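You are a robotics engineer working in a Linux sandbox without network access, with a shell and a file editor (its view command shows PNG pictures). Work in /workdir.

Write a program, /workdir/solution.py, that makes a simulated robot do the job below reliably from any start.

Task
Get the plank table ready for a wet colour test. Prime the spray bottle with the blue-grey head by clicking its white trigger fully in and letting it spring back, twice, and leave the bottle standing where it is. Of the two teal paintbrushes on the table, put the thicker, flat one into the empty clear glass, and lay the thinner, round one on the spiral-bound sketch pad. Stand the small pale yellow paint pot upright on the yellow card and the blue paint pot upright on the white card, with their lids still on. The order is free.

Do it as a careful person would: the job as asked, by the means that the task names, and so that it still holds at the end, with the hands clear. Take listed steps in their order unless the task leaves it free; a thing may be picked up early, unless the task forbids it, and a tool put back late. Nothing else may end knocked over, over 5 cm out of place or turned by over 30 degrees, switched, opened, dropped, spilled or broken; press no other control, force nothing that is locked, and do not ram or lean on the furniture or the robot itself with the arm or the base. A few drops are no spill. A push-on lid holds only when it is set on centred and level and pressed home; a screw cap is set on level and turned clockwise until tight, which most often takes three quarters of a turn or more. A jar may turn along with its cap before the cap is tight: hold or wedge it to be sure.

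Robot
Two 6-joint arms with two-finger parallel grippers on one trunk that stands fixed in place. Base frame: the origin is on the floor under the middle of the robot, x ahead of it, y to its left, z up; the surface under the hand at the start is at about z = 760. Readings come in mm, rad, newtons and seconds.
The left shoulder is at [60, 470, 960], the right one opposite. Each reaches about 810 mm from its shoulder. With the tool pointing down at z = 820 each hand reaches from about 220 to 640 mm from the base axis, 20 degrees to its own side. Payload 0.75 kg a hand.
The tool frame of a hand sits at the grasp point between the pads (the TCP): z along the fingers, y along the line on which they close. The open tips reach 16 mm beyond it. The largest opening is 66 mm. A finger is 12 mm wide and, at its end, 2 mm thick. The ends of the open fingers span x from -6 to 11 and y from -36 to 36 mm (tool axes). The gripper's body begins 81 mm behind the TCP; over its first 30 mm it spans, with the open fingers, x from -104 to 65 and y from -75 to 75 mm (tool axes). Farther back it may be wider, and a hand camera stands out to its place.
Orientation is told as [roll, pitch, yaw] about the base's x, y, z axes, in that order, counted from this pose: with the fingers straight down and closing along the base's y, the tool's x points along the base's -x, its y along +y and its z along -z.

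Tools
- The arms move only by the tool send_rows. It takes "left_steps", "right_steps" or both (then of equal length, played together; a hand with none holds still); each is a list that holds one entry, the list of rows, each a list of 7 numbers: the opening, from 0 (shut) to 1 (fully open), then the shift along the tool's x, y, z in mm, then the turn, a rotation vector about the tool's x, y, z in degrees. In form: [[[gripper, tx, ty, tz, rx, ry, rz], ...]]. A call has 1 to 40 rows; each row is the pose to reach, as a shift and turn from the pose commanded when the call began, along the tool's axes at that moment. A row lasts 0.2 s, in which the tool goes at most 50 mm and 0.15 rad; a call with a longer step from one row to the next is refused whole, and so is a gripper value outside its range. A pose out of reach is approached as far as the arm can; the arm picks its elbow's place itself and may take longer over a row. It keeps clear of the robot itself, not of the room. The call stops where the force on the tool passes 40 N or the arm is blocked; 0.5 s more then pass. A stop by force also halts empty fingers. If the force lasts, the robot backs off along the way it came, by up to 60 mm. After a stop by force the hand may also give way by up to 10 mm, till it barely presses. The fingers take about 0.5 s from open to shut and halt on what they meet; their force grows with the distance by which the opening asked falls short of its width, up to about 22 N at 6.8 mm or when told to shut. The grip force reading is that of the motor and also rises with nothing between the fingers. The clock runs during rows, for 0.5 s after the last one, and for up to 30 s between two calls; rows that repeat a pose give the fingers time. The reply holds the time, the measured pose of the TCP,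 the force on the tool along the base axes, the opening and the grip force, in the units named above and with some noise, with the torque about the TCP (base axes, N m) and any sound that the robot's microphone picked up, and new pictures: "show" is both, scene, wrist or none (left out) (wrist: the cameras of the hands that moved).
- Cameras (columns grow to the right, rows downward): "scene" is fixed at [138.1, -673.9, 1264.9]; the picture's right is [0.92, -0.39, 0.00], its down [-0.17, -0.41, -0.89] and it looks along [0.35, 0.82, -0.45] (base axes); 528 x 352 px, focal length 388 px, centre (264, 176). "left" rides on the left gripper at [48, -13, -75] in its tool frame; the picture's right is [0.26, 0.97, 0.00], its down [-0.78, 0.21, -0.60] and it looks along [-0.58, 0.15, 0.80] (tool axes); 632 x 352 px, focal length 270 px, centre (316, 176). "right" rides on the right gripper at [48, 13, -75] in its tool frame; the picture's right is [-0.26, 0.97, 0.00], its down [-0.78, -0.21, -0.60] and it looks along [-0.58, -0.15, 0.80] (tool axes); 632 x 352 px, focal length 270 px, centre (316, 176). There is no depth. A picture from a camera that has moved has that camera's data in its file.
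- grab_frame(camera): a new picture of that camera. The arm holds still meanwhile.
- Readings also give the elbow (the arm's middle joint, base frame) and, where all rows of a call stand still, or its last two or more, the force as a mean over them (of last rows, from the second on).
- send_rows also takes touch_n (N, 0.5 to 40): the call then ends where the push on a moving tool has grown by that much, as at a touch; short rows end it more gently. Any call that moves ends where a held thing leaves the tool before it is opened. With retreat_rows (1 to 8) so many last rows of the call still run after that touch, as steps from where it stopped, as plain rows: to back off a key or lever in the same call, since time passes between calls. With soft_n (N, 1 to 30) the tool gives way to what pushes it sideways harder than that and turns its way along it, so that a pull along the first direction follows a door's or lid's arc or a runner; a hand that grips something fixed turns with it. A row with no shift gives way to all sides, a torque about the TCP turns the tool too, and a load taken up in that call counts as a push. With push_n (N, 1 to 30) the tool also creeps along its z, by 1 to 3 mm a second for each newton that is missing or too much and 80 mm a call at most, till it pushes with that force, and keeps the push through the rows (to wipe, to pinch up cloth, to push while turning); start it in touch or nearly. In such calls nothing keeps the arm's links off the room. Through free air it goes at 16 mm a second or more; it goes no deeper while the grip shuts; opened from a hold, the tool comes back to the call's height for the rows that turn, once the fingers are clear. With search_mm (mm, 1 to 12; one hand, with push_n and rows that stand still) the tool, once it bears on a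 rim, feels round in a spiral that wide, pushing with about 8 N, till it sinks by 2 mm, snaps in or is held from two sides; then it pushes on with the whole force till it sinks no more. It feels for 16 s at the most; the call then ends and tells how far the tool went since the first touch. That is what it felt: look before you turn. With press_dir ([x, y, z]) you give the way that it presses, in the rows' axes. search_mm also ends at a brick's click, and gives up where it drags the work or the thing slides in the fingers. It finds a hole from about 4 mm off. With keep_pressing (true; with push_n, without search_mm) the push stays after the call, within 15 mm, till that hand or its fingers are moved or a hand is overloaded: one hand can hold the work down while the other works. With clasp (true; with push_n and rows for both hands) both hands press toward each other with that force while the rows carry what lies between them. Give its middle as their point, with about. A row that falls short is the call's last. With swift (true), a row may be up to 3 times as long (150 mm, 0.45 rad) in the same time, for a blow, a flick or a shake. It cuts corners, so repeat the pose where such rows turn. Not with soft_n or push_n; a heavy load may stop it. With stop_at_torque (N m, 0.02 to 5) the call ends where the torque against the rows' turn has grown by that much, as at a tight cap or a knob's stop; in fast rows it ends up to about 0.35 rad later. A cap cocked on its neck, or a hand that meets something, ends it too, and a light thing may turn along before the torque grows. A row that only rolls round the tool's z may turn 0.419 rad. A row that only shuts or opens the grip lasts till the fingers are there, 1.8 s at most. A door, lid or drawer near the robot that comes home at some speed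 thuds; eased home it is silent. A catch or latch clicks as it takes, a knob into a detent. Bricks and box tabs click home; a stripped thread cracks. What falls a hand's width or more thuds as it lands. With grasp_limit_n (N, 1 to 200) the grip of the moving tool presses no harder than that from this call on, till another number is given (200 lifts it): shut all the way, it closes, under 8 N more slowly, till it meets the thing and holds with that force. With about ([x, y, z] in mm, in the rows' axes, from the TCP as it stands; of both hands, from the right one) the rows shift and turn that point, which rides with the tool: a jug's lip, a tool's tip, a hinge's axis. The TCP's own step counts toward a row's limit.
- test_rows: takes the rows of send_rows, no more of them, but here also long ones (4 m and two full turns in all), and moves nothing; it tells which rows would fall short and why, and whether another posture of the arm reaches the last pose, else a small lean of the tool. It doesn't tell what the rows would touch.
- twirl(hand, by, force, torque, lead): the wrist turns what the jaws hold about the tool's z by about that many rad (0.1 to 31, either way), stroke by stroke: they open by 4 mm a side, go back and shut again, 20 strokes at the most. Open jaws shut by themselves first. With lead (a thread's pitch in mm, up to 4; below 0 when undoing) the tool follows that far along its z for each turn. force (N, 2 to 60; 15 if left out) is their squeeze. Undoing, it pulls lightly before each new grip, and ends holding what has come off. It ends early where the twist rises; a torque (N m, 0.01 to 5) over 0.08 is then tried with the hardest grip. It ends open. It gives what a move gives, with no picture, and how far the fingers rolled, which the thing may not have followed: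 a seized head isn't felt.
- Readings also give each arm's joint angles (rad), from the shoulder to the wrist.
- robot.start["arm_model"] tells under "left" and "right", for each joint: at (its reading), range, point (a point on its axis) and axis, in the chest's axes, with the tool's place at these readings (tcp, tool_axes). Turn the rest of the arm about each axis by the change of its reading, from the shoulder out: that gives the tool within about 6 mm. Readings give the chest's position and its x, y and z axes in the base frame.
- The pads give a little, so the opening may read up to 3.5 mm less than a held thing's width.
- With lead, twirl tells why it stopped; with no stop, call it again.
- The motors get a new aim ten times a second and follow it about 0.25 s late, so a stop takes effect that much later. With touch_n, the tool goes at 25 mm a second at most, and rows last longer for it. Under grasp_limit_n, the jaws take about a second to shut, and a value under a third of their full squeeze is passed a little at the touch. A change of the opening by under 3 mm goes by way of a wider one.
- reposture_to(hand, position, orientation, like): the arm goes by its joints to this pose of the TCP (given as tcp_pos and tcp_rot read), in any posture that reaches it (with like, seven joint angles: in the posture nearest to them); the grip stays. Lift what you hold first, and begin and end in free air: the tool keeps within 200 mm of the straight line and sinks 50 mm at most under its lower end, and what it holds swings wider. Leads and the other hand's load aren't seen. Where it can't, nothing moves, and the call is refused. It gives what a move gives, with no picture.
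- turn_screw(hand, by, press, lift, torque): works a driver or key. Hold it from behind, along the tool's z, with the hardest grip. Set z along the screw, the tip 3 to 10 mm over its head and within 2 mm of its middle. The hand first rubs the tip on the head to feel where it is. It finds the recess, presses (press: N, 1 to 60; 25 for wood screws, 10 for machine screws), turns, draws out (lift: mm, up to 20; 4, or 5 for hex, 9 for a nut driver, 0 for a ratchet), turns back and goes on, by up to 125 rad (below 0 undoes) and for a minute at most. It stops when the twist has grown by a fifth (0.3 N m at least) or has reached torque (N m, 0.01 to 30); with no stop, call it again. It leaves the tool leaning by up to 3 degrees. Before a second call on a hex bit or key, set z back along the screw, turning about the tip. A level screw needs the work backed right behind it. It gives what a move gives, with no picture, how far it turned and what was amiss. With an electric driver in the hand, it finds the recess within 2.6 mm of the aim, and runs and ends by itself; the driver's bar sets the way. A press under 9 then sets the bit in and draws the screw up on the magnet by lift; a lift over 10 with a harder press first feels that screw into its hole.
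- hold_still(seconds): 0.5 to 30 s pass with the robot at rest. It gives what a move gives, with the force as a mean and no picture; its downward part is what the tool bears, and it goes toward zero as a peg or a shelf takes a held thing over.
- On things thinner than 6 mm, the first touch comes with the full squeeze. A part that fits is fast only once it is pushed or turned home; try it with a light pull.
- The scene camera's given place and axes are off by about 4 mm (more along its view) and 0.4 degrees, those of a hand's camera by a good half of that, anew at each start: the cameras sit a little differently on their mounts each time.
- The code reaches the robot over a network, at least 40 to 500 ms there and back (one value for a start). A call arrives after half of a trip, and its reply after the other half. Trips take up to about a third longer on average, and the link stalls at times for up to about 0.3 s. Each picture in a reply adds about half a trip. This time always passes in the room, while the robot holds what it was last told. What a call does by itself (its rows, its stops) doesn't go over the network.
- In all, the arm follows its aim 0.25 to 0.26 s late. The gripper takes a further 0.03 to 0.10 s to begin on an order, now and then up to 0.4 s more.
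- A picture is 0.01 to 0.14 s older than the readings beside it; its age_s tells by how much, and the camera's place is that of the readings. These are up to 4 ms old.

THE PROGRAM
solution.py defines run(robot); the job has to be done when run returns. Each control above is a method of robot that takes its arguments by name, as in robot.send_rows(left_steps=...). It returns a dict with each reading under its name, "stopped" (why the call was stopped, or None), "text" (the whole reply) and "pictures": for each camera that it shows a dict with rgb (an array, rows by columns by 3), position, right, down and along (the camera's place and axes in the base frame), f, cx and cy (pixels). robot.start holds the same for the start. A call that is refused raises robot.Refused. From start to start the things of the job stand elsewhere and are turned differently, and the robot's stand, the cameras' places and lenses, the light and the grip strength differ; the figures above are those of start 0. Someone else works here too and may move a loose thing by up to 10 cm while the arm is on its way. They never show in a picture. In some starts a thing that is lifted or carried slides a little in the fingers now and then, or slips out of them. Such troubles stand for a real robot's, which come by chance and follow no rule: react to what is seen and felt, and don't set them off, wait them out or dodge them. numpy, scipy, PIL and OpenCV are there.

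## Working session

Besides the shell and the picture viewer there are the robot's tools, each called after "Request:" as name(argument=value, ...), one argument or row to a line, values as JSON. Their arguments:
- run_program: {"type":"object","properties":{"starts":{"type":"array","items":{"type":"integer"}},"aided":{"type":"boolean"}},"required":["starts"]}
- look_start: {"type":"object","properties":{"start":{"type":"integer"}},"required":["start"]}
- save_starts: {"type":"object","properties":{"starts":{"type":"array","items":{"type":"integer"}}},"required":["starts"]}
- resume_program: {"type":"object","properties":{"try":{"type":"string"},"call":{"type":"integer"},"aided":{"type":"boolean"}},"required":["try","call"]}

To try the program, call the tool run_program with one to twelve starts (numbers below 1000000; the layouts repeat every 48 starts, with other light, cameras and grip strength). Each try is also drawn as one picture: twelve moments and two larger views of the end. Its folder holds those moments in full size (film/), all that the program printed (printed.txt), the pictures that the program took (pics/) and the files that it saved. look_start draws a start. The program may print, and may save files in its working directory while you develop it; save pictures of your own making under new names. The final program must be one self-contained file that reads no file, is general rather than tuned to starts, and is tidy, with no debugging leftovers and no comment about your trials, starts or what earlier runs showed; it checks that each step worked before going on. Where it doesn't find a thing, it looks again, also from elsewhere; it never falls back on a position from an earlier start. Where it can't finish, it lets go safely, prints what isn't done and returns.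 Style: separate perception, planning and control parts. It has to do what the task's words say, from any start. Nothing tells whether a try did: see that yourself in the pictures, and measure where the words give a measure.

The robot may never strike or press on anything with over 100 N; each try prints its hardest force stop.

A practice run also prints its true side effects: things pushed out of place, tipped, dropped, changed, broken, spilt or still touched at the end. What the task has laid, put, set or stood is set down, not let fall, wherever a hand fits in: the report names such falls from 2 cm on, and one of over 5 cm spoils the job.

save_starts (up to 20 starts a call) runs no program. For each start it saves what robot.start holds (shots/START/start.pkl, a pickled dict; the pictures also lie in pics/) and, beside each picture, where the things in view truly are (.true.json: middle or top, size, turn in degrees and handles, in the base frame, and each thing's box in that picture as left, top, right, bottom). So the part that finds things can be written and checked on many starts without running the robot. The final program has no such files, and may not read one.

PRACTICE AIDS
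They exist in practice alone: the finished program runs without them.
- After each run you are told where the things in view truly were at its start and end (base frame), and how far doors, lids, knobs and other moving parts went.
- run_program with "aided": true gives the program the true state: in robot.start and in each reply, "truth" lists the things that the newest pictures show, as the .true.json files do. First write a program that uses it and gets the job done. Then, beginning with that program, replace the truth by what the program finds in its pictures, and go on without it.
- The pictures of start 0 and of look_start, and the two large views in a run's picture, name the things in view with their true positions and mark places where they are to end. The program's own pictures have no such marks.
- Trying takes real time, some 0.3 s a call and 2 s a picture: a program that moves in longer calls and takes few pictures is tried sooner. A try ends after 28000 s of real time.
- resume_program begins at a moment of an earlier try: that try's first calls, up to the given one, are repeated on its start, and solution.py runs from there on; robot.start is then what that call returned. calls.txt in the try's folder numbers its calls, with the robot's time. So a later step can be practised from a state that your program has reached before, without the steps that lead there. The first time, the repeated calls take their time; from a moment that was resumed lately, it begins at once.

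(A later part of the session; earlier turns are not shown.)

```bash
cd /workdir; cat src/p6_job.py
```

```text
# ======================================================================================
# The job
# ======================================================================================

# Poses of the left hand (x, y, z, roll, pitch, yaw in degrees); the right hand mirrors them.
SURVEY_POSES = ((330, 310, 1035, 0, 0, 5), (335, 180, 1035, 0, 0, -15),
                (440, 175, 1035, 0, 5, 15), (540, 200, 1030, 0, -15, -30),
                (520, 320, 1020, -12, -5, -45), (430, 310, 1010, 10, 10, 25))
REST_POSE = (340, 520, 1050, 0, 0, 0)
ATTEMPTS = 4
ROUNDS = 2


def mirrored(arm, x, y, z, roll, pitch, yaw):
    side = 1 if arm.hand == "left" else -1
    return Pose(np.array([x, side * y, z], float),
                tool_rotation(side * roll * DEG, pitch * DEG, side * yaw * DEG))


class Workplace:
    """Travelling and looking among the things on the table."""

    def __init__(self, robot):
        self.locator = Locator(robot.start)
        self.driver = Driver(robot, self.locator)
        self.arms = list(self.driver.arms.values())
        self.other = self.driver.other
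        self.scene = Scene()
        self.held = None

    def posts(self, *left_out):
        return self.scene.posts(self.held, *left_out)

    def route(self, arm, goal, *left_out):
        posts = np.vstack([self.posts(*left_out), self.other(arm).posts])
        return arm.planner.route(arm.joints, goal, posts, arm.opening, arm.load)

    def travel(self, arm, goal):
        """Takes an arm to joint angles, with the other one out of the way unless it is busy."""
        if not len(self.other(arm).load):
            self.rest(self.other(arm))
        self.sweep(arm, goal)

    def sweep(self, arm, goal):
        path = None if goal is None else self.route(arm, goal)
        if path is None:
            raise Setback(f"the {arm.hand} arm has no clear way")
        self.driver.follow({arm: path}, Driver.STEADY if len(arm.load) else Driver.FAST)

    def rest(self, arm):
        goal = arm.planner.joints(mirrored(arm, *REST_POSE))
        if norm(arm.joints - goal) > 0.2:
            self.sweep(arm, goal)

    def sight(self, pictures, near=None):
        return Sight(pictures, self.locator.table, near)

    def survey(self):
        """Looks over the whole table with the free hands and finds all things."""
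        first = not self.locator.pictures
        pictures = []
        for numbers in SURVEY_POSES:
            paths = {}
            for arm in self.arms:
                goal = arm.planner.joints(mirrored(arm, *numbers))
                path = None if len(arm.load) else self.route(arm, goal)
                if path is not None:
                    paths[arm] = path
            if paths:
                self.driver.follow(paths, Driver.FAST)
            pictures += [(self.driver.take_picture if first else self.driver.look)(arm)
                         for arm in paths]
        if first:
            self.locator.calibrate(pictures)
        self.scene.find_all(self.sight(pictures))
        dbg("survey", [(t.name, t.pose and t.pose.p.round().tolist()) for t in self.scene.things])

    def view(self, points, subjects, earlier=(), arms=None):
        """A located picture of some points of the subjects, from the best place there is."""
        options = []
        for arm in arms or self.arms:
            busy = [self.other(arm).posts] if len(self.other(arm).load) else []
            cost, q = arm.planner.view(
                arm.joints, points, np.vstack([self.posts(), *busy]),
                np.vstack([self.posts(*subjects), *busy]),
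                [picture.pose.p for picture in earlier], arm.opening, arm.load)
            options.append((cost, arm, q))
        cost, arm, q = min(options, key=lambda option: option[0])
        dbg("view", [s.name for s in subjects], arm.hand, round(cost, 1))
        self.travel(arm, q)
        return self.driver.look(arm)

    def locate(self, thing):
        """Finds a thing afresh, in a view that was aimed at where it then proves to be.

        Tells whether that is where it had been thought.
        """
        before = thing.pose
        for _ in range(2):
            pictures = []
            while thing.pose is not None and len(pictures) < 3:
                aimed = thing.pose
                pictures.append(self.view(aimed.to_base(thing.outline), [thing], pictures))
                if self.recognise(thing, pictures) and thing.shift_since(aimed) < 20:
                    return before is not None and thing.shift_since(before) < 6
            self.survey()
        raise Setback(f"the {thing.name} is not to be seen")

    def recognise(self, thing, pictures):
        """Updates a thing's pose if the pictures show it near where it was."""
        pose = thing.find(self.sight(pictures, thing.pose.p))
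        dbg("  found", thing.name, pose and (pose.p, round(azimuth(pose.R[:, 0]) / DEG), "moved", pose.p - thing.pose.p))
        thing.pose = pose or thing.pose
        return pose is not None

    def stays(self, arm, thing, tolerance, if_unseen=False):
        """Looks from where the hand is, and tells whether the thing is where it was thought."""
        before = thing.pose
        if not self.recognise(thing, [self.driver.look(arm)]):
            return if_unseen
        return thing.shift_since(before) < tolerance

    def approach(self, thing, best_grip, stops):
        """Closes in on a thing with the arm whose grip is best, and returns both.

        The hand looks again at each stop, which is a distance and the tolerance there. Glare
        may hide the thing from there; it is then enough that a better view has confirmed it.
        """
        confirmed = False
        for _ in range(ATTEMPTS):
            cost, grip, arm = min(((*best_grip(arm), arm) for arm in self.arms),
                                  key=lambda option: option[0])
            if cost == np.inf:
                raise Setback(f"no hand can work on the {thing.name}")
            dbg("approach", thing.name, arm.hand, round(cost, 1))
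            self.travel(arm, arm.planner.joints((thing.pose @ grip).backed(stops[0][0])))
            for number, (distance, tolerance) in enumerate(stops):
                if number:
                    self.driver.straight(arm, (thing.pose @ grip).backed(distance),
                                         speed=1.5 * Driver.SLOW)
                if not self.stays(arm, thing, tolerance, if_unseen=confirmed):
                    break
            else:
                return arm, grip
            self.withdraw(arm)
            confirmed = self.locate(thing)
        raise Setback(f"the {thing.name} does not stay in place")

    def withdraw(self, arm):
        """Backs the empty fingers out from between the things, and opens them."""
        for distance in (60, 35):
            if arm.planner.clearance(arm.joints, self.posts(), arm.opening) > 40:
                break
            q = arm.planner.joints(arm.pose.backed(distance))
            if q is not None and arm.planner.clearance(q, Thing.posts, working=True) > 0:
                self.driver.straight(arm, arm.pose.backed(distance))
        if arm.grip < 1:
            self.driver.set_opening(arm, FULL_OPENING)

    def clear_hands(self):
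        for arm in self.arms:
            if arm.grip < 1:
                self.driver.set_opening(arm, arm.opening + 20, 7)
            self.withdraw(arm)


class Step:
    """A part of the job. do and check raise Setback where something goes wrong."""

    def __init__(self, description, place):
        self.description = description
        self.place, self.driver = place, place.driver

    def do(self):
        raise NotImplementedError

    def check(self):
        """Looks, and tells whether the step is done."""
        raise NotImplementedError

    def recover(self):
        self.place.clear_hands()

    def is_done(self):
        try:
            return self.check()
        except Setback as setback:
            print(f"Cannot check the step to {self.description}: {setback}.")
            return False

    def attempt(self):
        for _ in range(ATTEMPTS):
            dbg("=====", self.description)
            try:
                self.do()
            except Setback as setback:
                print(f"Setback in the step to {self.description}: {setback}.")
                dbg("SETBACK", setback)
                persist(self.recover)
            else:
                if self.is_done():
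                    return
                dbg("CHECK FAILED")


def persist(action):
    """Tries a move towards safety a few times, as each try starts from where the last stopped."""
    for _ in range(3):
        try:
            return action()
        except Setback as setback:
            print(f"Setback while clearing the hands: {setback}.")


class PrimeBottle(Step):
    PRESSES = 2

    def __init__(self, description, place):
        super().__init__(description, place)
        self.bottle = place.scene.bottle
        self.plan = Priming(self.bottle)
        self.presses = 0

    def do(self):
        while self.presses < self.PRESSES:
            arm = self.close_in()
            self.press(arm)
            while self.presses < self.PRESSES and self.place.stays(arm, self.bottle, 7, True):
                self.press(arm)
            self.driver.straight(arm, arm.pose.backed(self.plan.APPROACH), speed=Driver.SLOW)

    def close_in(self):
        place, driver, bottle = self.place, self.driver, self.bottle
        place.locate(bottle)
        arm, grip = place.approach(
            bottle, lambda arm: self.plan.best_grip(arm.planner, arm.joints, place.posts(bottle)),
            ((self.plan.APPROACH, 12), (30, 5)))
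        pose = bottle.pose @ grip
        driver.straight(arm, pose.backed(16), speed=Driver.SLOW, rest=3)
        driver.settle(arm, pose.backed(16), [1.5, 0.8, 2.0])
        driver.straight(arm, pose, speed=Driver.SLOW, rest=3)
        driver.settle(arm, pose, 2.5)
        dbg("  at bottle", pose.to_local(arm.pose.p))
        return arm

    def press(self, arm):
        """Pinches the trigger towards the collar, so that the bottle is not pushed over."""
        driver, earlier = self.driver, len(self.driver.sounds)
        driver.set_opening(arm, 41, 10)
        dbg("  pressed", arm.opening, driver.reply[arm.hand + "_grasp_force"])
        driver.set_opening(arm, FULL_OPENING, 12)
        if "click" not in driver.sounds[earlier:]:
            raise Setback("the trigger did not click")
        self.presses += 1

    def check(self):
        self.place.locate(self.bottle)
        return self.presses >= self.PRESSES


class MoveThing(Step):
    """Picks a thing up and sets it down in its place."""

    def __init__(self, description, place, plan):
        super().__init__(description, place)
        self.plan, self.thing, self.target = plan, plan.thing, plan.target
        self.arm = self.in_hand = None

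    def do(self):
        for thing in (self.thing, self.target):
            if thing.pose is None:
                self.place.locate(thing)
        self.pick()
        self.set_down(self.bring())

    def check(self):
        place = self.place
        if self.thing.pose is None or self.target.pose is None:
            return False
        points = self.target.pose.to_base(self.target.outline)
        picture = place.view(points, [self.thing, self.target])
        for thing in (self.target, self.thing):
            if not place.recognise(thing, [picture]):
                place.locate(thing)
        return self.plan.holds()

    def recover(self):
        """Puts a thing that is still held back where it lay, and looks for one that fell."""
        if self.in_hand is None:
            super().recover()
        elif self.is_held():
            goal = Goal(0.0, self.thing.pose, self.plan.HOVER)
            self.carry_to(goal)
            self.set_down(goal)
        else:
            self.let_go(flat_pose((self.arm.pose @ self.in_hand).p))
            super().recover()
            self.place.locate(self.thing)

    def pick(self):
        place, driver, plan, thing = self.place, self.driver, self.plan, self.thing
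        self.arm, grip = arm, grip = place.approach(
            thing, lambda arm: plan.best_grip(arm.planner, arm.joints, place.posts(thing),
                                              place.posts(thing, self.target)),
            ((plan.APPROACH, 12), (34, 8)))
        pose = thing.pose @ grip
        if plan.opening < FULL_OPENING:
            driver.set_opening(arm, plan.opening)
        driver.straight(arm, pose.backed(5), speed=Driver.SLOW, rest=3)
        driver.settle(arm, pose.backed(5), [2.0, 1.5, 2.0])
        driver.straight(arm, pose, speed=Driver.SLOW, rest=3, touching=True)
        driver.set_opening(arm, 0, 10, plan.squeeze)
        dbg("  grasped", arm.opening, driver.reply[arm.hand + "_grasp_force"], pose.to_local(arm.pose.p))
        if not (self.is_held() and -7 < arm.opening - plan.width < 4):
            raise Setback(f"the fingers did not close on the {thing.name}")
        self.hold(grip.inverse().shifted(-pose.to_local(arm.pose.p) * [1, 0, 1]))
        driver.straight(arm, pose.shifted(plan.HOVER), speed=Driver.SLOW)
        self.check_hold()

    def hold(self, in_hand):
        self.in_hand = in_hand
        self.arm.load, self.place.held = self.thing.balls(in_hand), self.thing

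    def let_go(self, resting):
        self.thing.pose = resting
        self.arm.load, self.place.held, self.in_hand = NO_BALLS, None, None

    def is_held(self):
        return self.arm.opening > 3

    def check_hold(self):
        if not self.is_held():
            raise Setback(f"the {self.thing.name} is not between the fingers")

    def bring(self):
        """Carries the thing to where it waits over its goal, which is returned."""
        arm, place, confirmed = self.arm, self.place, False
        for _ in range(2 * ATTEMPTS):
            _, goal = self.plan.best_goal(arm.planner, arm.joints, self.in_hand,
                                          place.posts(self.target))
            if goal is None:
                raise Setback(f"the {self.target.name} is out of reach")
            self.carry_to(goal)
            if not (confirmed or self.target_stays()):
                confirmed = place.locate(self.target)
            elif self.sits_still():
                return goal
        raise Setback(f"the {self.target.name} does not stay in place")

    def carry_to(self, goal):
        waiting = (goal.pose @ self.in_hand.inverse()).shifted(goal.waiting)
        self.place.travel(self.arm, self.arm.planner.joints(waiting))
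        self.check_hold()

    def target_stays(self):
        return self.target.stays(self.place.sight([self.driver.look(self.arm)]))

    def sits_still(self):
        """Whether the thing sits in the fingers as it did, as far as that matters."""
        return True

    def set_down(self, goal):
        arm, driver = self.arm, self.driver
        pose = goal.pose @ self.in_hand.inverse()
        near = pose.shifted(6 * unit(goal.waiting))
        note("goal", self.thing.name, vars(arm.pose @ self.in_hand), vars(self.target.pose))
        driver.straight(arm, near, speed=1.5 * Driver.SLOW, rest=3)
        driver.settle(arm, near, 2.0)
        driver.straight(arm, pose.shifted(-UP), speed=Driver.SLOW, rest=3, touching=True)
        note("goal", self.thing.name, vars(arm.pose @ self.in_hand), vars(self.target.pose))
        dbg("  set down", arm.pose.p - pose.p, arm.opening)
        self.check_hold()
        driver.set_opening(arm, self.plan.opening, 7, self.plan.squeeze)
        self.let_go(goal.pose)
        driver.straight(arm, arm.pose.backed(self.plan.APPROACH), speed=1.5 * Driver.SLOW)
        self.place.withdraw(arm)


class LayBrush(MoveThing):
    def let_go(self, resting):
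        self.thing.level = resting.p[2]
        super().let_go(resting)


class StandBrush(MoveThing):
    def target_stays(self):
        """The free hand looks at the glass, which the holding one cannot see."""
        place, glass = self.place, self.target
        before, pictures = glass.pose, []
        while len(pictures) < 2:
            pictures.append(place.view(before.to_base(glass.outline), [glass], pictures,
                                       [place.other(self.arm)]))
            if place.recognise(glass, pictures):
                return glass.shift_since(before) < 6
        return False

    def sits_still(self):
        before = self.in_hand
        seen = self.thing.find_in_hand(self.place.sight([self.driver.look(self.arm)]), before)
        if seen is None:
            raise Setback(f"the {self.thing.name} has turned in the fingers")
        self.hold(seen)
        return distance_between(seen, before, self.thing.outline) < 8

    def check(self):
        place, brush, glass = self.place, self.thing, self.target
        if brush.pose is None or glass.pose is None:
            return False
        pictures = []
        for _ in range(2):
            points = np.vstack([glass.pose.to_base(glass.outline),
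                                brush.pose.to_base(brush.outline)])
            pictures.append(place.view(points, [brush, glass], pictures))
        if not place.recognise(glass, pictures):
            place.locate(glass)
        pose = brush.find_in_glass(place.sight(pictures), glass.pose)
        brush.pose = pose or brush.pose
        return pose is not None


def run(robot):
    place = Workplace(robot)
    scene = place.scene
    steps = [
        PrimeBottle("prime the spray bottle twice", place),
        MoveThing("stand the yellow pot on the yellow card", place,
                  PotOnCard(scene.yellow_pot, scene.yellow_card)),
        MoveThing("stand the blue pot on the white card", place,
                  PotOnCard(scene.blue_pot, scene.white_card)),
        LayBrush("lay the round brush on the sketch pad", place,
                 BrushOnPad(scene.round_brush, scene.pad)),
        StandBrush("put the flat brush into the glass", place,
                   BrushInGlass(scene.flat_brush, scene.glass))]
    place.survey()
    undone = steps
    for _ in range(ROUNDS):
        for step in undone:
            step.attempt()
        dbg("===== final check")
        undone = [step for step in steps if not step.is_done()]
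        if not undone:
            break
    for arm in place.arms:
        persist(lambda: place.rest(arm))
    for step in undone:
        print(f"Not done: {step.description}.")
    if not undone:
        print("All steps are done.")
```

```bash
cd /workdir; cat src/p4_plan.py src/p5_control.py
```

```text
# ======================================================================================
# Planning
# ======================================================================================

# The hand as balls (x, y, z, radius) in the tool frame; a finger's y counts from its face.
FINGER_BALLS = np.array([[2.5, 1.5, 11, 5], [3, 3, 0, 8], [3, 5, -17, 13], [4, 9, -39, 20],
                         [4, 13, -63, 27]])
BODY_BALLS = np.array([[0, -48, -105, 33], [0, -16, -105, 33], [0, 16, -105, 33],
                       [0, 48, -105, 33], [50, 0, -84, 27], [-84, 0, -126, 38],
                       [-45, 0, -140, 28], [0, 0, -150, 42], [0, 0, -200, 48]], float)
NO_BALLS = np.zeros((0, 4))
# The bench that carries the arms.
BENCH_EDGE, BENCH_TOP = 235.0, 845.0


def gaps_to_posts(points, posts):
    """How far each point lies outside the nearest post; below zero inside."""
    beside = norm(points[..., None, :2] - posts[:, :2]) - posts[:, 2]
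    above = np.maximum(points[..., None, 2] - posts[:, 4], posts[:, 3] - points[..., None, 2])
    gaps = (np.hypot(np.maximum(beside, 0), np.maximum(above, 0))
            + np.minimum(np.maximum(beside, above), 0))
    return gaps.min(axis=-1, initial=np.inf)


class Planner:
    """Finds joint angles and paths for one arm; all poses and angles are true ones."""

    JOINT_MARGIN = np.array([0.15, 0.1, 0.1, 0.2, 0.1, 0.17])
    LEAST_WRIST_BEND = 0.3
    MOST_STRETCH = 0.982
    # Ways round an obstacle: how far the arm rises, and how far it folds in.
    DETOURS = sorted(product((0, 0.04, 0.09, 0.16, 0.26, 0.4, 0.6), (0, 0.15, 0.35)), key=sum)

    def __init__(self, model):
        self.model = model
        self.kinematics = model.kinematics

    def joints(self, pose):
        """Joint angles for a pose that the arm can hold with ease, else None."""
        arm = self.kinematics
        stretch = norm(pose.backed(arm.hand).p - arm.shoulder) / (arm.upper + arm.fore)
        q = arm.inverse(pose) if stretch < self.MOST_STRETCH else None
        return q if q is not None and q[4] > self.LEAST_WRIST_BEND and self.in_range(q) else None

    def in_range(self, q):
        return np.all((q > self.kinematics.low + self.JOINT_MARGIN)
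                      & (q < self.kinematics.high - self.JOINT_MARGIN))

    def strain(self, q):
        """The cost of a stretched arm, or of a straight or far twisted wrist."""
        bend = q[2] - self.kinematics.upper_lean
        return (3 * max(0, 0.75 - bend) + 4 * max(0, 0.7 - q[4]) + max(0, abs(q[3]) - 1.7)
                + 0.3 * max(0, abs(q[5]) - 1.6))

    def balls(self, q, opening, load):
        """Centres and radii of the balls of fingers, load, hand and forearm, in this order."""
        points, _, tool = self.kinematics.chain(q)
        finger = FINGER_BALLS + [0, opening / 2, 0, 0]
        balls = np.vstack([finger, finger * [1, -1, 1, 1], load, BODY_BALLS])
        forearm = points[2] + np.arange(6)[:, None] / 5 * (points[3] - points[2])
        return np.vstack([tool.to_base(balls[:, :3]), forearm]), np.r_[balls[:, 3], [36.0] * 6]

    def as_posts(self, q, opening, load):
        centres, radii = self.balls(q, opening, load)
        heights = centres[:, 2]
        return np.column_stack([centres[:, :2], radii, heights - radii, heights + radii])

    def clearance(self, q, posts, opening=FULL_OPENING, load=NO_BALLS, working=False):
        """The least gap of arm, hand and load to the posts, the table and the bench.

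        While working, the fingers and the load may come down to the table.
        """
        centres, radii = self.balls(q, opening, load)
        over_table = centres[:, 2] - TABLE_Z
        if working:
            over_table[:2 * len(FINGER_BALLS) + len(load)] = np.inf
        over_bench = np.hypot(np.maximum(centres[:, 0] - BENCH_EDGE, 0),
                              np.maximum(centres[:, 2] - BENCH_TOP, 0))
        return (np.min([over_table, over_bench, gaps_to_posts(centres, posts)], 0) - radii).min()

    def working_cost(self, poses, posts, opening, load=NO_BALLS):
        """The cost of a short straight move through the poses, infinite if it is not safe."""
        joints = [self.joints(pose) for pose in poses]
        if any(q is None for q in joints) or np.ptp(joints, axis=0).max() > 1.0:
            return np.inf
        gap = min(self.clearance(q, posts, opening, load, working=True) for q in joints)
        return np.inf if gap < 5 else max(0, 28 - gap) / 8 + max(map(self.strain, joints))

    def line(self, start, *poses):
        """Joint angles along straight moves of the tool through the poses, else None."""
        path, here = [start], self.kinematics.forward(start)
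        for pose in poses:
            twist = pose.minus(here)
            steps = int(max(norm(twist[:3]) / 8, norm(twist[3:]) / 0.06)) + 1
            for share in np.linspace(0, 1, steps + 1)[1:]:
                q = self.kinematics.inverse(here.plus(share * twist))
                    return None
                path.append(q)
            here = pose

    def route(self, start, goal, posts, opening=FULL_OPENING, load=NO_BALLS):
        """A sweep of the joints with the least detour that keeps clear, else None."""
        def gap(q):
            return self.clearance(q, posts, opening, load)

        shares = np.linspace(0, 1, 41)
        ends = np.minimum(gap(start) + 120 * shares, gap(goal) + 120 * (1 - shares)) - 4
        wanted = np.minimum(ends, 20.0 if len(load) else 35.0)
        best, best_margin = None, -10.0
        for rise, fold in self.DETOURS:
            ramp = 0.0 if rise == fold == 0 else 0.1
            across = np.clip((shares - ramp) / (1 - 2 * ramp), 0, 1)
            aside = np.minimum(1, 5 * np.minimum(shares, 1 - shares))
            path = (start + np.outer(across, goal - start)
                    + np.outer(aside, [0, -rise - fold, 1.3 * fold, 0, 0, 0]))
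            path[:, 4] += aside * (rise - 0.3 * fold) * np.cos(path[:, 3])
            path[1:-1, 4] = np.clip(path[1:-1, 4], self.LEAST_WRIST_BEND, 2.0)
            gaps = np.array([gap(q) for q in path])
            margin = (gaps - wanted).min()
            if margin > best_margin and np.all(gaps > np.minimum(wanted, 3)):
                best, best_margin = path, margin
            if margin >= 0:
                break
        return best

    def view(self, start, points, posts, screens, earlier, opening, load):
        """The cost and joint angles of the best view of some points.

        The arm keeps clear of the posts, the screens must not hide the points, and the view
        should differ from those at the earlier camera places.
        """
        mount, centre = self.model.camera_in_tool(), points.mean(axis=0)
        free = self.model.free_pixels(opening, load).astype(np.float32)
        outward = azimuth(centre - self.kinematics.shoulder)
        leans = [(0, 0), *product((20, 40, 60), (-60, -30, 0, 30, 60))]
        options = []
        for (tilt, side), spin in product(leans, range(-135, 181, 45)):
            R = tool_rotation(0, -tilt * DEG, outward + side * DEG) @ turn(UP * (side + spin) * DEG)
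            for aim, distance in product((0.0, -0.45), (190, 250, 330, 430)):
                ray = R @ mount.R @ unit(np.array([0, aim, 1.0]))
                tool = Pose(centre - distance * ray - R @ mount.p, R)
                q = self.joints(tool) if ray[2] < -0.4 else None
                if q is None:
                    continue
                camera = tool @ mount
                lines = points + np.linspace(0.04, 0.8, 14)[:, None, None] * (camera.p - points)
                shown = (sample(free, self.model.lens.project(points, camera))
                         * (gaps_to_posts(lines, screens).min(axis=0) > 4))
                sameness = max([0, *(unit(centre - place) @ ray - 0.85 for place in earlier)])
                options.append((8 * (1 - shown.mean()) + distance / 200 + 2 * (1 + ray[2])
                                + 15 * sameness + 0.3 * norm(q - start) + self.strain(q) / 2, q))
        for cost, q in sorted(options, key=lambda option: option[0]):
            if self.clearance(q, posts, opening, load) > 45:
                return cost, q
        return np.inf, None


def tool_at(point, rotation, depth):
    """The tool's pose that has a point between the pads, that far beyond the TCP."""
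    return Pose(point - rotation @ [2.5, 0.0, depth], rotation)


@dataclass
class Goal:
    """Where a carried thing is to end, and the shift to where it waits before that."""
    cost: float
    pose: Pose
    waiting: np.ndarray


class Placing:
    """The ways to grip a thing and to put it in its place; grips are in the thing's frame."""

    HOVER = 32.0 * UP
    APPROACH = 70.0
    opening = FULL_OPENING
    squeeze = FULL_SQUEEZE
    width = 0.0

    def __init__(self, thing, target):
        self.thing, self.target = thing, target

    def grips(self):
        """Pairs of a cost and a pose of the tool."""
        raise NotImplementedError

    def goals(self):
        raise NotImplementedError

    def best_goal(self, planner, start, held, posts, limit=np.inf):
        """The cost and the best goal for the thing held at this pose in the tool frame."""
        load, grip = self.thing.balls(held), held.inverse()
        best = limit, None
        for goal in sorted(self.goals(), key=lambda goal: goal.cost):
            tool = goal.pose @ grip
            q = planner.joints(tool) if goal.cost < best[0] else None
            if q is None:
                continue
            cost = goal.cost + 0.3 * norm(q - start)
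            if cost < best[0]:
                cost += planner.working_cost(
                    [tool.shifted(goal.waiting), tool, tool.backed(self.APPROACH)], posts,
                    self.opening, load)
                best = min(best, (cost, goal), key=lambda option: option[0])
        return best if best[1] else (np.inf, None)

    def best_grip(self, planner, start, pick_posts, put_posts):
        """The cost and the best grip from which a goal can be reached too."""
        options = []
        for cost, grip in self.grips():
            tool = self.thing.pose @ grip
            cost += planner.working_cost([tool.backed(self.APPROACH), tool,
                                          tool.shifted(self.HOVER)], pick_posts, self.opening)
            if cost < np.inf:
                q = planner.joints(tool)
                options.append((cost + 0.1 * norm(q - start), q, grip))
        best = np.inf, None
        for cost, q, grip in sorted(options, key=lambda option: option[0]):
            if cost < best[0]:
                cost += self.best_goal(planner, q, grip.inverse(), put_posts, best[0] - cost)[0]
                best = min(best, (cost, grip), key=lambda option: option[0])
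        return best


class PotOnCard(Placing):
    """The pot is held at its rim, and gently, so that the lid is not prised off."""

    squeeze = 8
    width = 2 * Pot.RADIUS

    def grips(self):
        return [(abs(tilt) / 20, tool_at(13.5 * UP, tool_rotation(0, tilt * DEG, yaw * DEG), 6))
                for tilt, yaw in product((0, -12, 12, -24, 24, -36), range(0, 360, 15))]

    def goals(self):
        return [Goal(abs(x) / 15, self.target.pose @ flat_pose([x, 0], yaw * DEG, 0.0), self.HOVER)
                for x, yaw in product((0, -15, 15, -30, 30), range(0, 360, 15))]

    def holds(self):
        offset = self.target.pose.to_local(self.thing.pose.p)[:2]
        return np.all(np.abs(offset) < self.target.half - Pot.RADIUS)


class BrushPlacing(Placing):
    opening = 36.0
    # Places along the brush for the fingers, each with its cost.
    spots = ()

    @property
    def width(self):
        return 1.85 * self.thing.height

    def grips(self):
        height = self.thing.height
        return [(cost + abs(tilt) / 40 + abs(roll) / 8,
                 tool_at(np.array([x, 0, height]),
                         turn(X_AXIS * roll * DEG) @ tool_rotation(0, tilt * DEG, yaw),
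                         15.5 - 0.8 * height - abs(tilt) / 20))
                for (x, cost), tilt, roll, yaw in product(
                    self.spots, (0, -15, 15, -30, 30, -40), (0, -12, 12, -22, 22), (0, np.pi))]


class BrushOnPad(BrushPlacing):
    """The brush is longer than the page. It is laid aslant, where it misses the spiral."""

    spots = ((-45, 0.0), (-60, 0.2), (-25, 0.5), (-75, 0.8))

    def goals(self):
        middle = np.array([(Brush.TIP + Brush.END) / 2, 0, self.thing.height])
        goals = []
        for slant, sign, end, roll, shift in product((44, 58, 74, 90), (1, -1), (0, 180),
                                                     (0, -15, 15, -28, 28), (0, -12, 12)):
            R = turn(UP * (sign * slant + end) * DEG) @ turn(X_AXIS * roll * DEG)
            place = np.array([0, shift, self.target.height + self.thing.height])
            goals.append(Goal((slant - 44) / 30 + abs(roll) / 15 + abs(shift) / 10,
                              self.target.pose @ Pose(place - R @ middle, R), self.HOVER))
        return goals

    def holds(self):
        inner = self.thing.pose.to_base(lattice((-70, -15), [0]))
        return np.all(np.abs(self.target.pose.to_local(inner)[:, :2]) < self.target.half)


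class BrushInGlass(BrushPlacing):
    """The brush is stood on its bristles, leaning a little, before it is let go."""

    spots = ((-16, 0.0), (-4, 0.4))

    def goals(self):
        tip = np.array([Brush.TIP, 0, self.thing.height])
        depth = Glass.HEIGHT - Glass.FLOOR
        goals = []
        for (lean, roll, cost), way in product(
                ((18, 0, 0.0), (8, 0, 0.4), (27, 0, 0.6), (10, np.pi, 1.2)), range(0, 360, 15)):
            R = turn(UP * way * DEG) @ turn(Y_AXIS * (lean - 90) * DEG) @ turn(X_AXIS * roll)
            aside = heading(way * DEG) * depth * np.tan(lean * DEG) / 2
            place = self.target.pose.p + Glass.FLOOR * UP - aside
            goals.append(Goal(cost, Pose(place - R @ tip, R), aside + (depth + 22) * UP))
        return goals


class Priming:
    """The fingers come in from the side, one behind the collar and one before the trigger."""

    APPROACH = 60.0

    def __init__(self, bottle):
        self.bottle = bottle

    def best_grip(self, planner, start, posts):
        point = np.array([(Bottle.COLLAR_BACK + Bottle.TRIGGER_FRONT) / 2, 0,
                          Bottle.TRIGGER_HEIGHT])
        options = []
        for way, slant, tilt in product((0, 180), (0, -10, 10), (8, 14)):
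            rotation = (turn(Y_AXIS * -8 * DEG) @ tool_rotation(0, (tilt - 90) * DEG,
                                                                (way + slant + 90) * DEG)
                        @ turn(UP * np.pi))
            grip = tool_at(point, rotation, 4)
            tool = self.bottle.pose @ grip
            cost = planner.working_cost([tool.backed(self.APPROACH), tool], posts, FULL_OPENING)
            if cost < np.inf:
                options.append((cost + abs(slant) / 4 + tilt / 6
                                + 0.2 * norm(planner.joints(tool) - start), grip))
        return min(options, key=lambda option: option[0], default=(np.inf, None))


# ======================================================================================
# Control
# ======================================================================================

class Setback(Exception):
    """A step did not go as planned; it may be tried again."""


class Arm:
    """One soft arm. Its joints trail their command by an amount that depends on the way they
    last turned and on their load; that lag is measured after each move and commanded in advance
    on the next. The tables have a row for turning backward and one for turning forward."""

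    USUAL_LAG = np.array([[2, 9, 13, 4, 4, 5], [-2, -14, -2, -4, -4, -5]]) / 1000
    LAG_BY_LOAD = np.array([[0, 4.4, 0, 0, 0, 0], [0, 2.4, 0, 0, 0, 0]]) / 1000
    ROW_SHIFT, ROW_TURN = 46.0, 0.135

    def __init__(self, model):
        self.hand = model.hand
        self.model = model
        self.kinematics = model.kinematics
        self.planner = Planner(model)
        self.lag = self.USUAL_LAG.copy()
        self.grip = 1.0
        self.load = NO_BALLS
        self.read_joints = self.read_pose = self.commanded = self.opening = self.way = None

    def read(self, reply):
        self.opening = reply[self.hand + "_opening"]
        self.read_pose = Pose(np.array(reply[self.hand + "_tcp_pos"], float),
                              tool_rotation(*reply[self.hand + "_tcp_rot"]))
        told = (np.array(reply[self.hand + "_joint angles"])[Kinematics.MOVING_JOINTS]
                * self.kinematics.signs)
        fine = self.kinematics.inverse(self.read_pose)
        self.read_joints = fine if fine is not None and np.abs(fine - told).max() < 0.02 else told

    @property
    def joints(self):
        return self.read_joints + self.model.reading_error(self.read_joints)

    @property
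    def pose(self):
        return self.kinematics.forward(self.joints)

    @property
    def posts(self):
        return self.planner.as_posts(self.joints, self.opening, self.load)

    def commands(self, path, speed):
        """Joint commands, one a row, that take the arm smoothly along a path of true angles."""
        places = np.array([self.kinematics.forward(q).p for q in path])
        lengths = np.maximum(norm(np.diff(places, axis=0)), 220 * norm(np.diff(path, axis=0)))
        along = np.r_[0, np.cumsum(lengths + 1e-6)]
        rows = int(along[-1] / (0.2 * speed) * 1.3) + 2
        phase = np.arange(1, rows + 1) / rows
        eased = along[-1] * (phase - 0.7 * np.sin(2 * np.pi * phase) / (2 * np.pi))
        aims = np.column_stack([np.interp(eased, along, column) for column in path.T])
        aims = aims - [self.model.reading_error(q - self.model.parameters[:6]) for q in aims]

        reached, lag = self.read_joints.copy(), self.read_joints - self.commanded
        self.way = np.zeros(6)
        commands = []
        for row, aim in enumerate(aims):
            ahead = aims[min(row + 1, rows - 1)] - reached
            turning = np.abs(ahead) > 0.0009
            self.way[turning] = np.sign(ahead[turning])
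            backward, forward = self.lag + self.LAG_BY_LOAD * self.kinematics.gravity_load(aim)
            lag = np.where(turning, np.where(ahead > 0, forward, backward), lag)
            reached = np.where(turning, aim, reached)
            commands.append(reached - lag)
        return self.within_row_limits(commands)

    def within_row_limits(self, commands):
        rows, last = [], self.commanded
        for q in commands:
            twist = self.kinematics.forward(q).minus(self.kinematics.forward(last))
            parts = int(max(norm(twist[:3]) / self.ROW_SHIFT, norm(twist[3:]) / self.ROW_TURN)) + 1
            rows += list(np.linspace(last, q, parts + 1)[1:])
            last = q
        return rows

    def rows(self, commands, grips=None):
        origin = self.kinematics.forward(self.commanded).inverse()
        steps = [origin @ self.kinematics.forward(q) for q in commands]
        return [[float(grip), *step.p.tolist(), *(turn_vector(step.R) / DEG).tolist()]
                for grip, step in zip(grips or [self.grip] * len(steps), steps)]

    def learn_lag(self):
        lag = (self.read_joints - self.commanded
               - self.LAG_BY_LOAD * self.kinematics.gravity_load(self.read_joints))
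        lag = np.clip(lag, self.USUAL_LAG - 0.02, self.USUAL_LAG + 0.02)
        self.lag = np.where(self.way == [[-1], [1]], lag, self.lag)


class Driver:
    """Moves both arms, works their grippers and takes located pictures."""

    FAST, STEADY, SLOW = 130.0, 70.0, 25.0
    ROWS_A_CALL = 20

    def __init__(self, robot, locator):
        self.robot = robot
        self.locator = locator
        self.sounds = []
        self.arms = {hand: Arm(locator.models[hand]) for hand in HANDS}
        self.read(robot.start)
        for arm in self.arms.values():
            self.command_in_place(arm)

    def other(self, arm):
        return next(other for other in self.arms.values() if other is not arm)

    def read(self, reply):
        self.reply = reply
        self.sounds += re.findall("click|pop|snap", str(reply.get("heard")))
        for arm in self.arms.values():
            arm.read(reply)

    def command_in_place(self, arm):
        """Makes the commanded pose, which no reading tells, equal to the pose as read."""
        arm.commanded = arm.read_joints
        try:
            self.read(self.robot.reposture_to(
                hand=arm.hand, position=self.reply[arm.hand + "_tcp_pos"],
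                orientation=self.reply[arm.hand + "_tcp_rot"],
                like=self.reply[arm.hand + "_joint angles"]))
        except self.robot.Refused as refusal:
            print(f"The {arm.hand} arm kept its former command: {refusal}")

    def send(self, commands, grips=None, **options):
        """Plays joint commands, a list for each arm; raises Setback if the robot stops."""
        count = max(len(rows) for rows in commands.values())
        commands = {arm: rows + rows[-1:] * (count - len(rows)) for arm, rows in commands.items()}
        for first in range(0, count, self.ROWS_A_CALL):
            part = slice(first, first + self.ROWS_A_CALL)
            steps = {arm.hand + "_steps": [arm.rows(rows[part], grips and grips[part])]
                     for arm, rows in commands.items()}
            try:
                self.read(self.robot.send_rows(show="none", **steps, **options))
            except self.robot.Refused as refusal:
                raise Setback(f"a move was refused: {refusal}") from refusal
            for arm, rows in commands.items():
                arm.commanded = rows[part][-1]
            stopped = self.reply["stopped"]
            if stopped:
                for arm in commands:
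                    self.command_in_place(arm)
                raise Setback(f"a move was stopped: {stopped}")

    def follow(self, paths, speed, rest=2, touching=False):
        """Takes each arm along its path of true joint angles."""
        commands = {arm: arm.commands(path, speed) for arm, path in paths.items()}
        self.send({arm: rows + rows[-1:] * rest for arm, rows in commands.items()})
        for arm in paths:
            dbg("  move", arm.hand, arm.pose.p, "err", arm.pose.p - arm.kinematics.forward(paths[arm][-1]).p, "open", arm.opening)
            note("move", arm.hand, paths[arm][-1] - paths[arm][0], arm.way, arm.read_joints - arm.commanded, arm.joints - paths[arm][-1], touching, len(arm.load), speed, arm.joints, arm.lag.copy())
            if not touching:
                arm.learn_lag()

    def straight(self, arm, *poses, speed=STEADY, **options):
        path = arm.planner.line(arm.joints, *poses)
        if path is None:
            raise Setback(f"the {arm.hand} arm cannot reach along the planned line")
        self.follow({arm: path}, speed, **options)

    def settle(self, arm, pose, tolerance):
        """Corrects the tool's place till it is within the tolerances along its own axes."""
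        for _ in range(5):
            if np.all(np.abs(pose.to_local(arm.pose.p)) < tolerance):
                break
            self.straight(arm, pose, speed=self.SLOW, rest=3)

    def set_opening(self, arm, opening, rows=4, squeeze=FULL_SQUEEZE):
        """Takes the fingers to an opening, evenly over so many rows."""
        goal = min(opening / FULL_OPENING, 1.0)
        grips = np.linspace(min(arm.opening / FULL_OPENING, 1.0), goal, rows + 1)[1:].tolist()
        arm.grip = goal
        self.send({arm: [arm.commanded] * (rows + 1)}, grips + [goal], grasp_limit_n=squeeze)

    def take_picture(self, arm):
        data = self.robot.grab_frame(camera=arm.hand)["pictures"][arm.hand]
        other = self.other(arm)
        centres, radii = other.planner.balls(other.joints, other.opening, NO_BALLS)
        in_the_way = np.vstack([arm.load, np.column_stack([arm.pose.to_local(centres), radii])])
        note("shot", arm.hand, arm.opening, in_the_way, arm.read_joints)
        return HandPicture(data, arm.model, arm.read_joints,
                           arm.model.free_pixels(arm.opening, in_the_way))

    def look(self, arm):
        picture = self.take_picture(arm)
        matched = self.locator.add(picture)
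        dbg("  look", arm.hand, matched, picture.pose.minus(arm.model.camera(picture.joints)) * [1, 1, 1, 57, 57, 57])
        return picture
```

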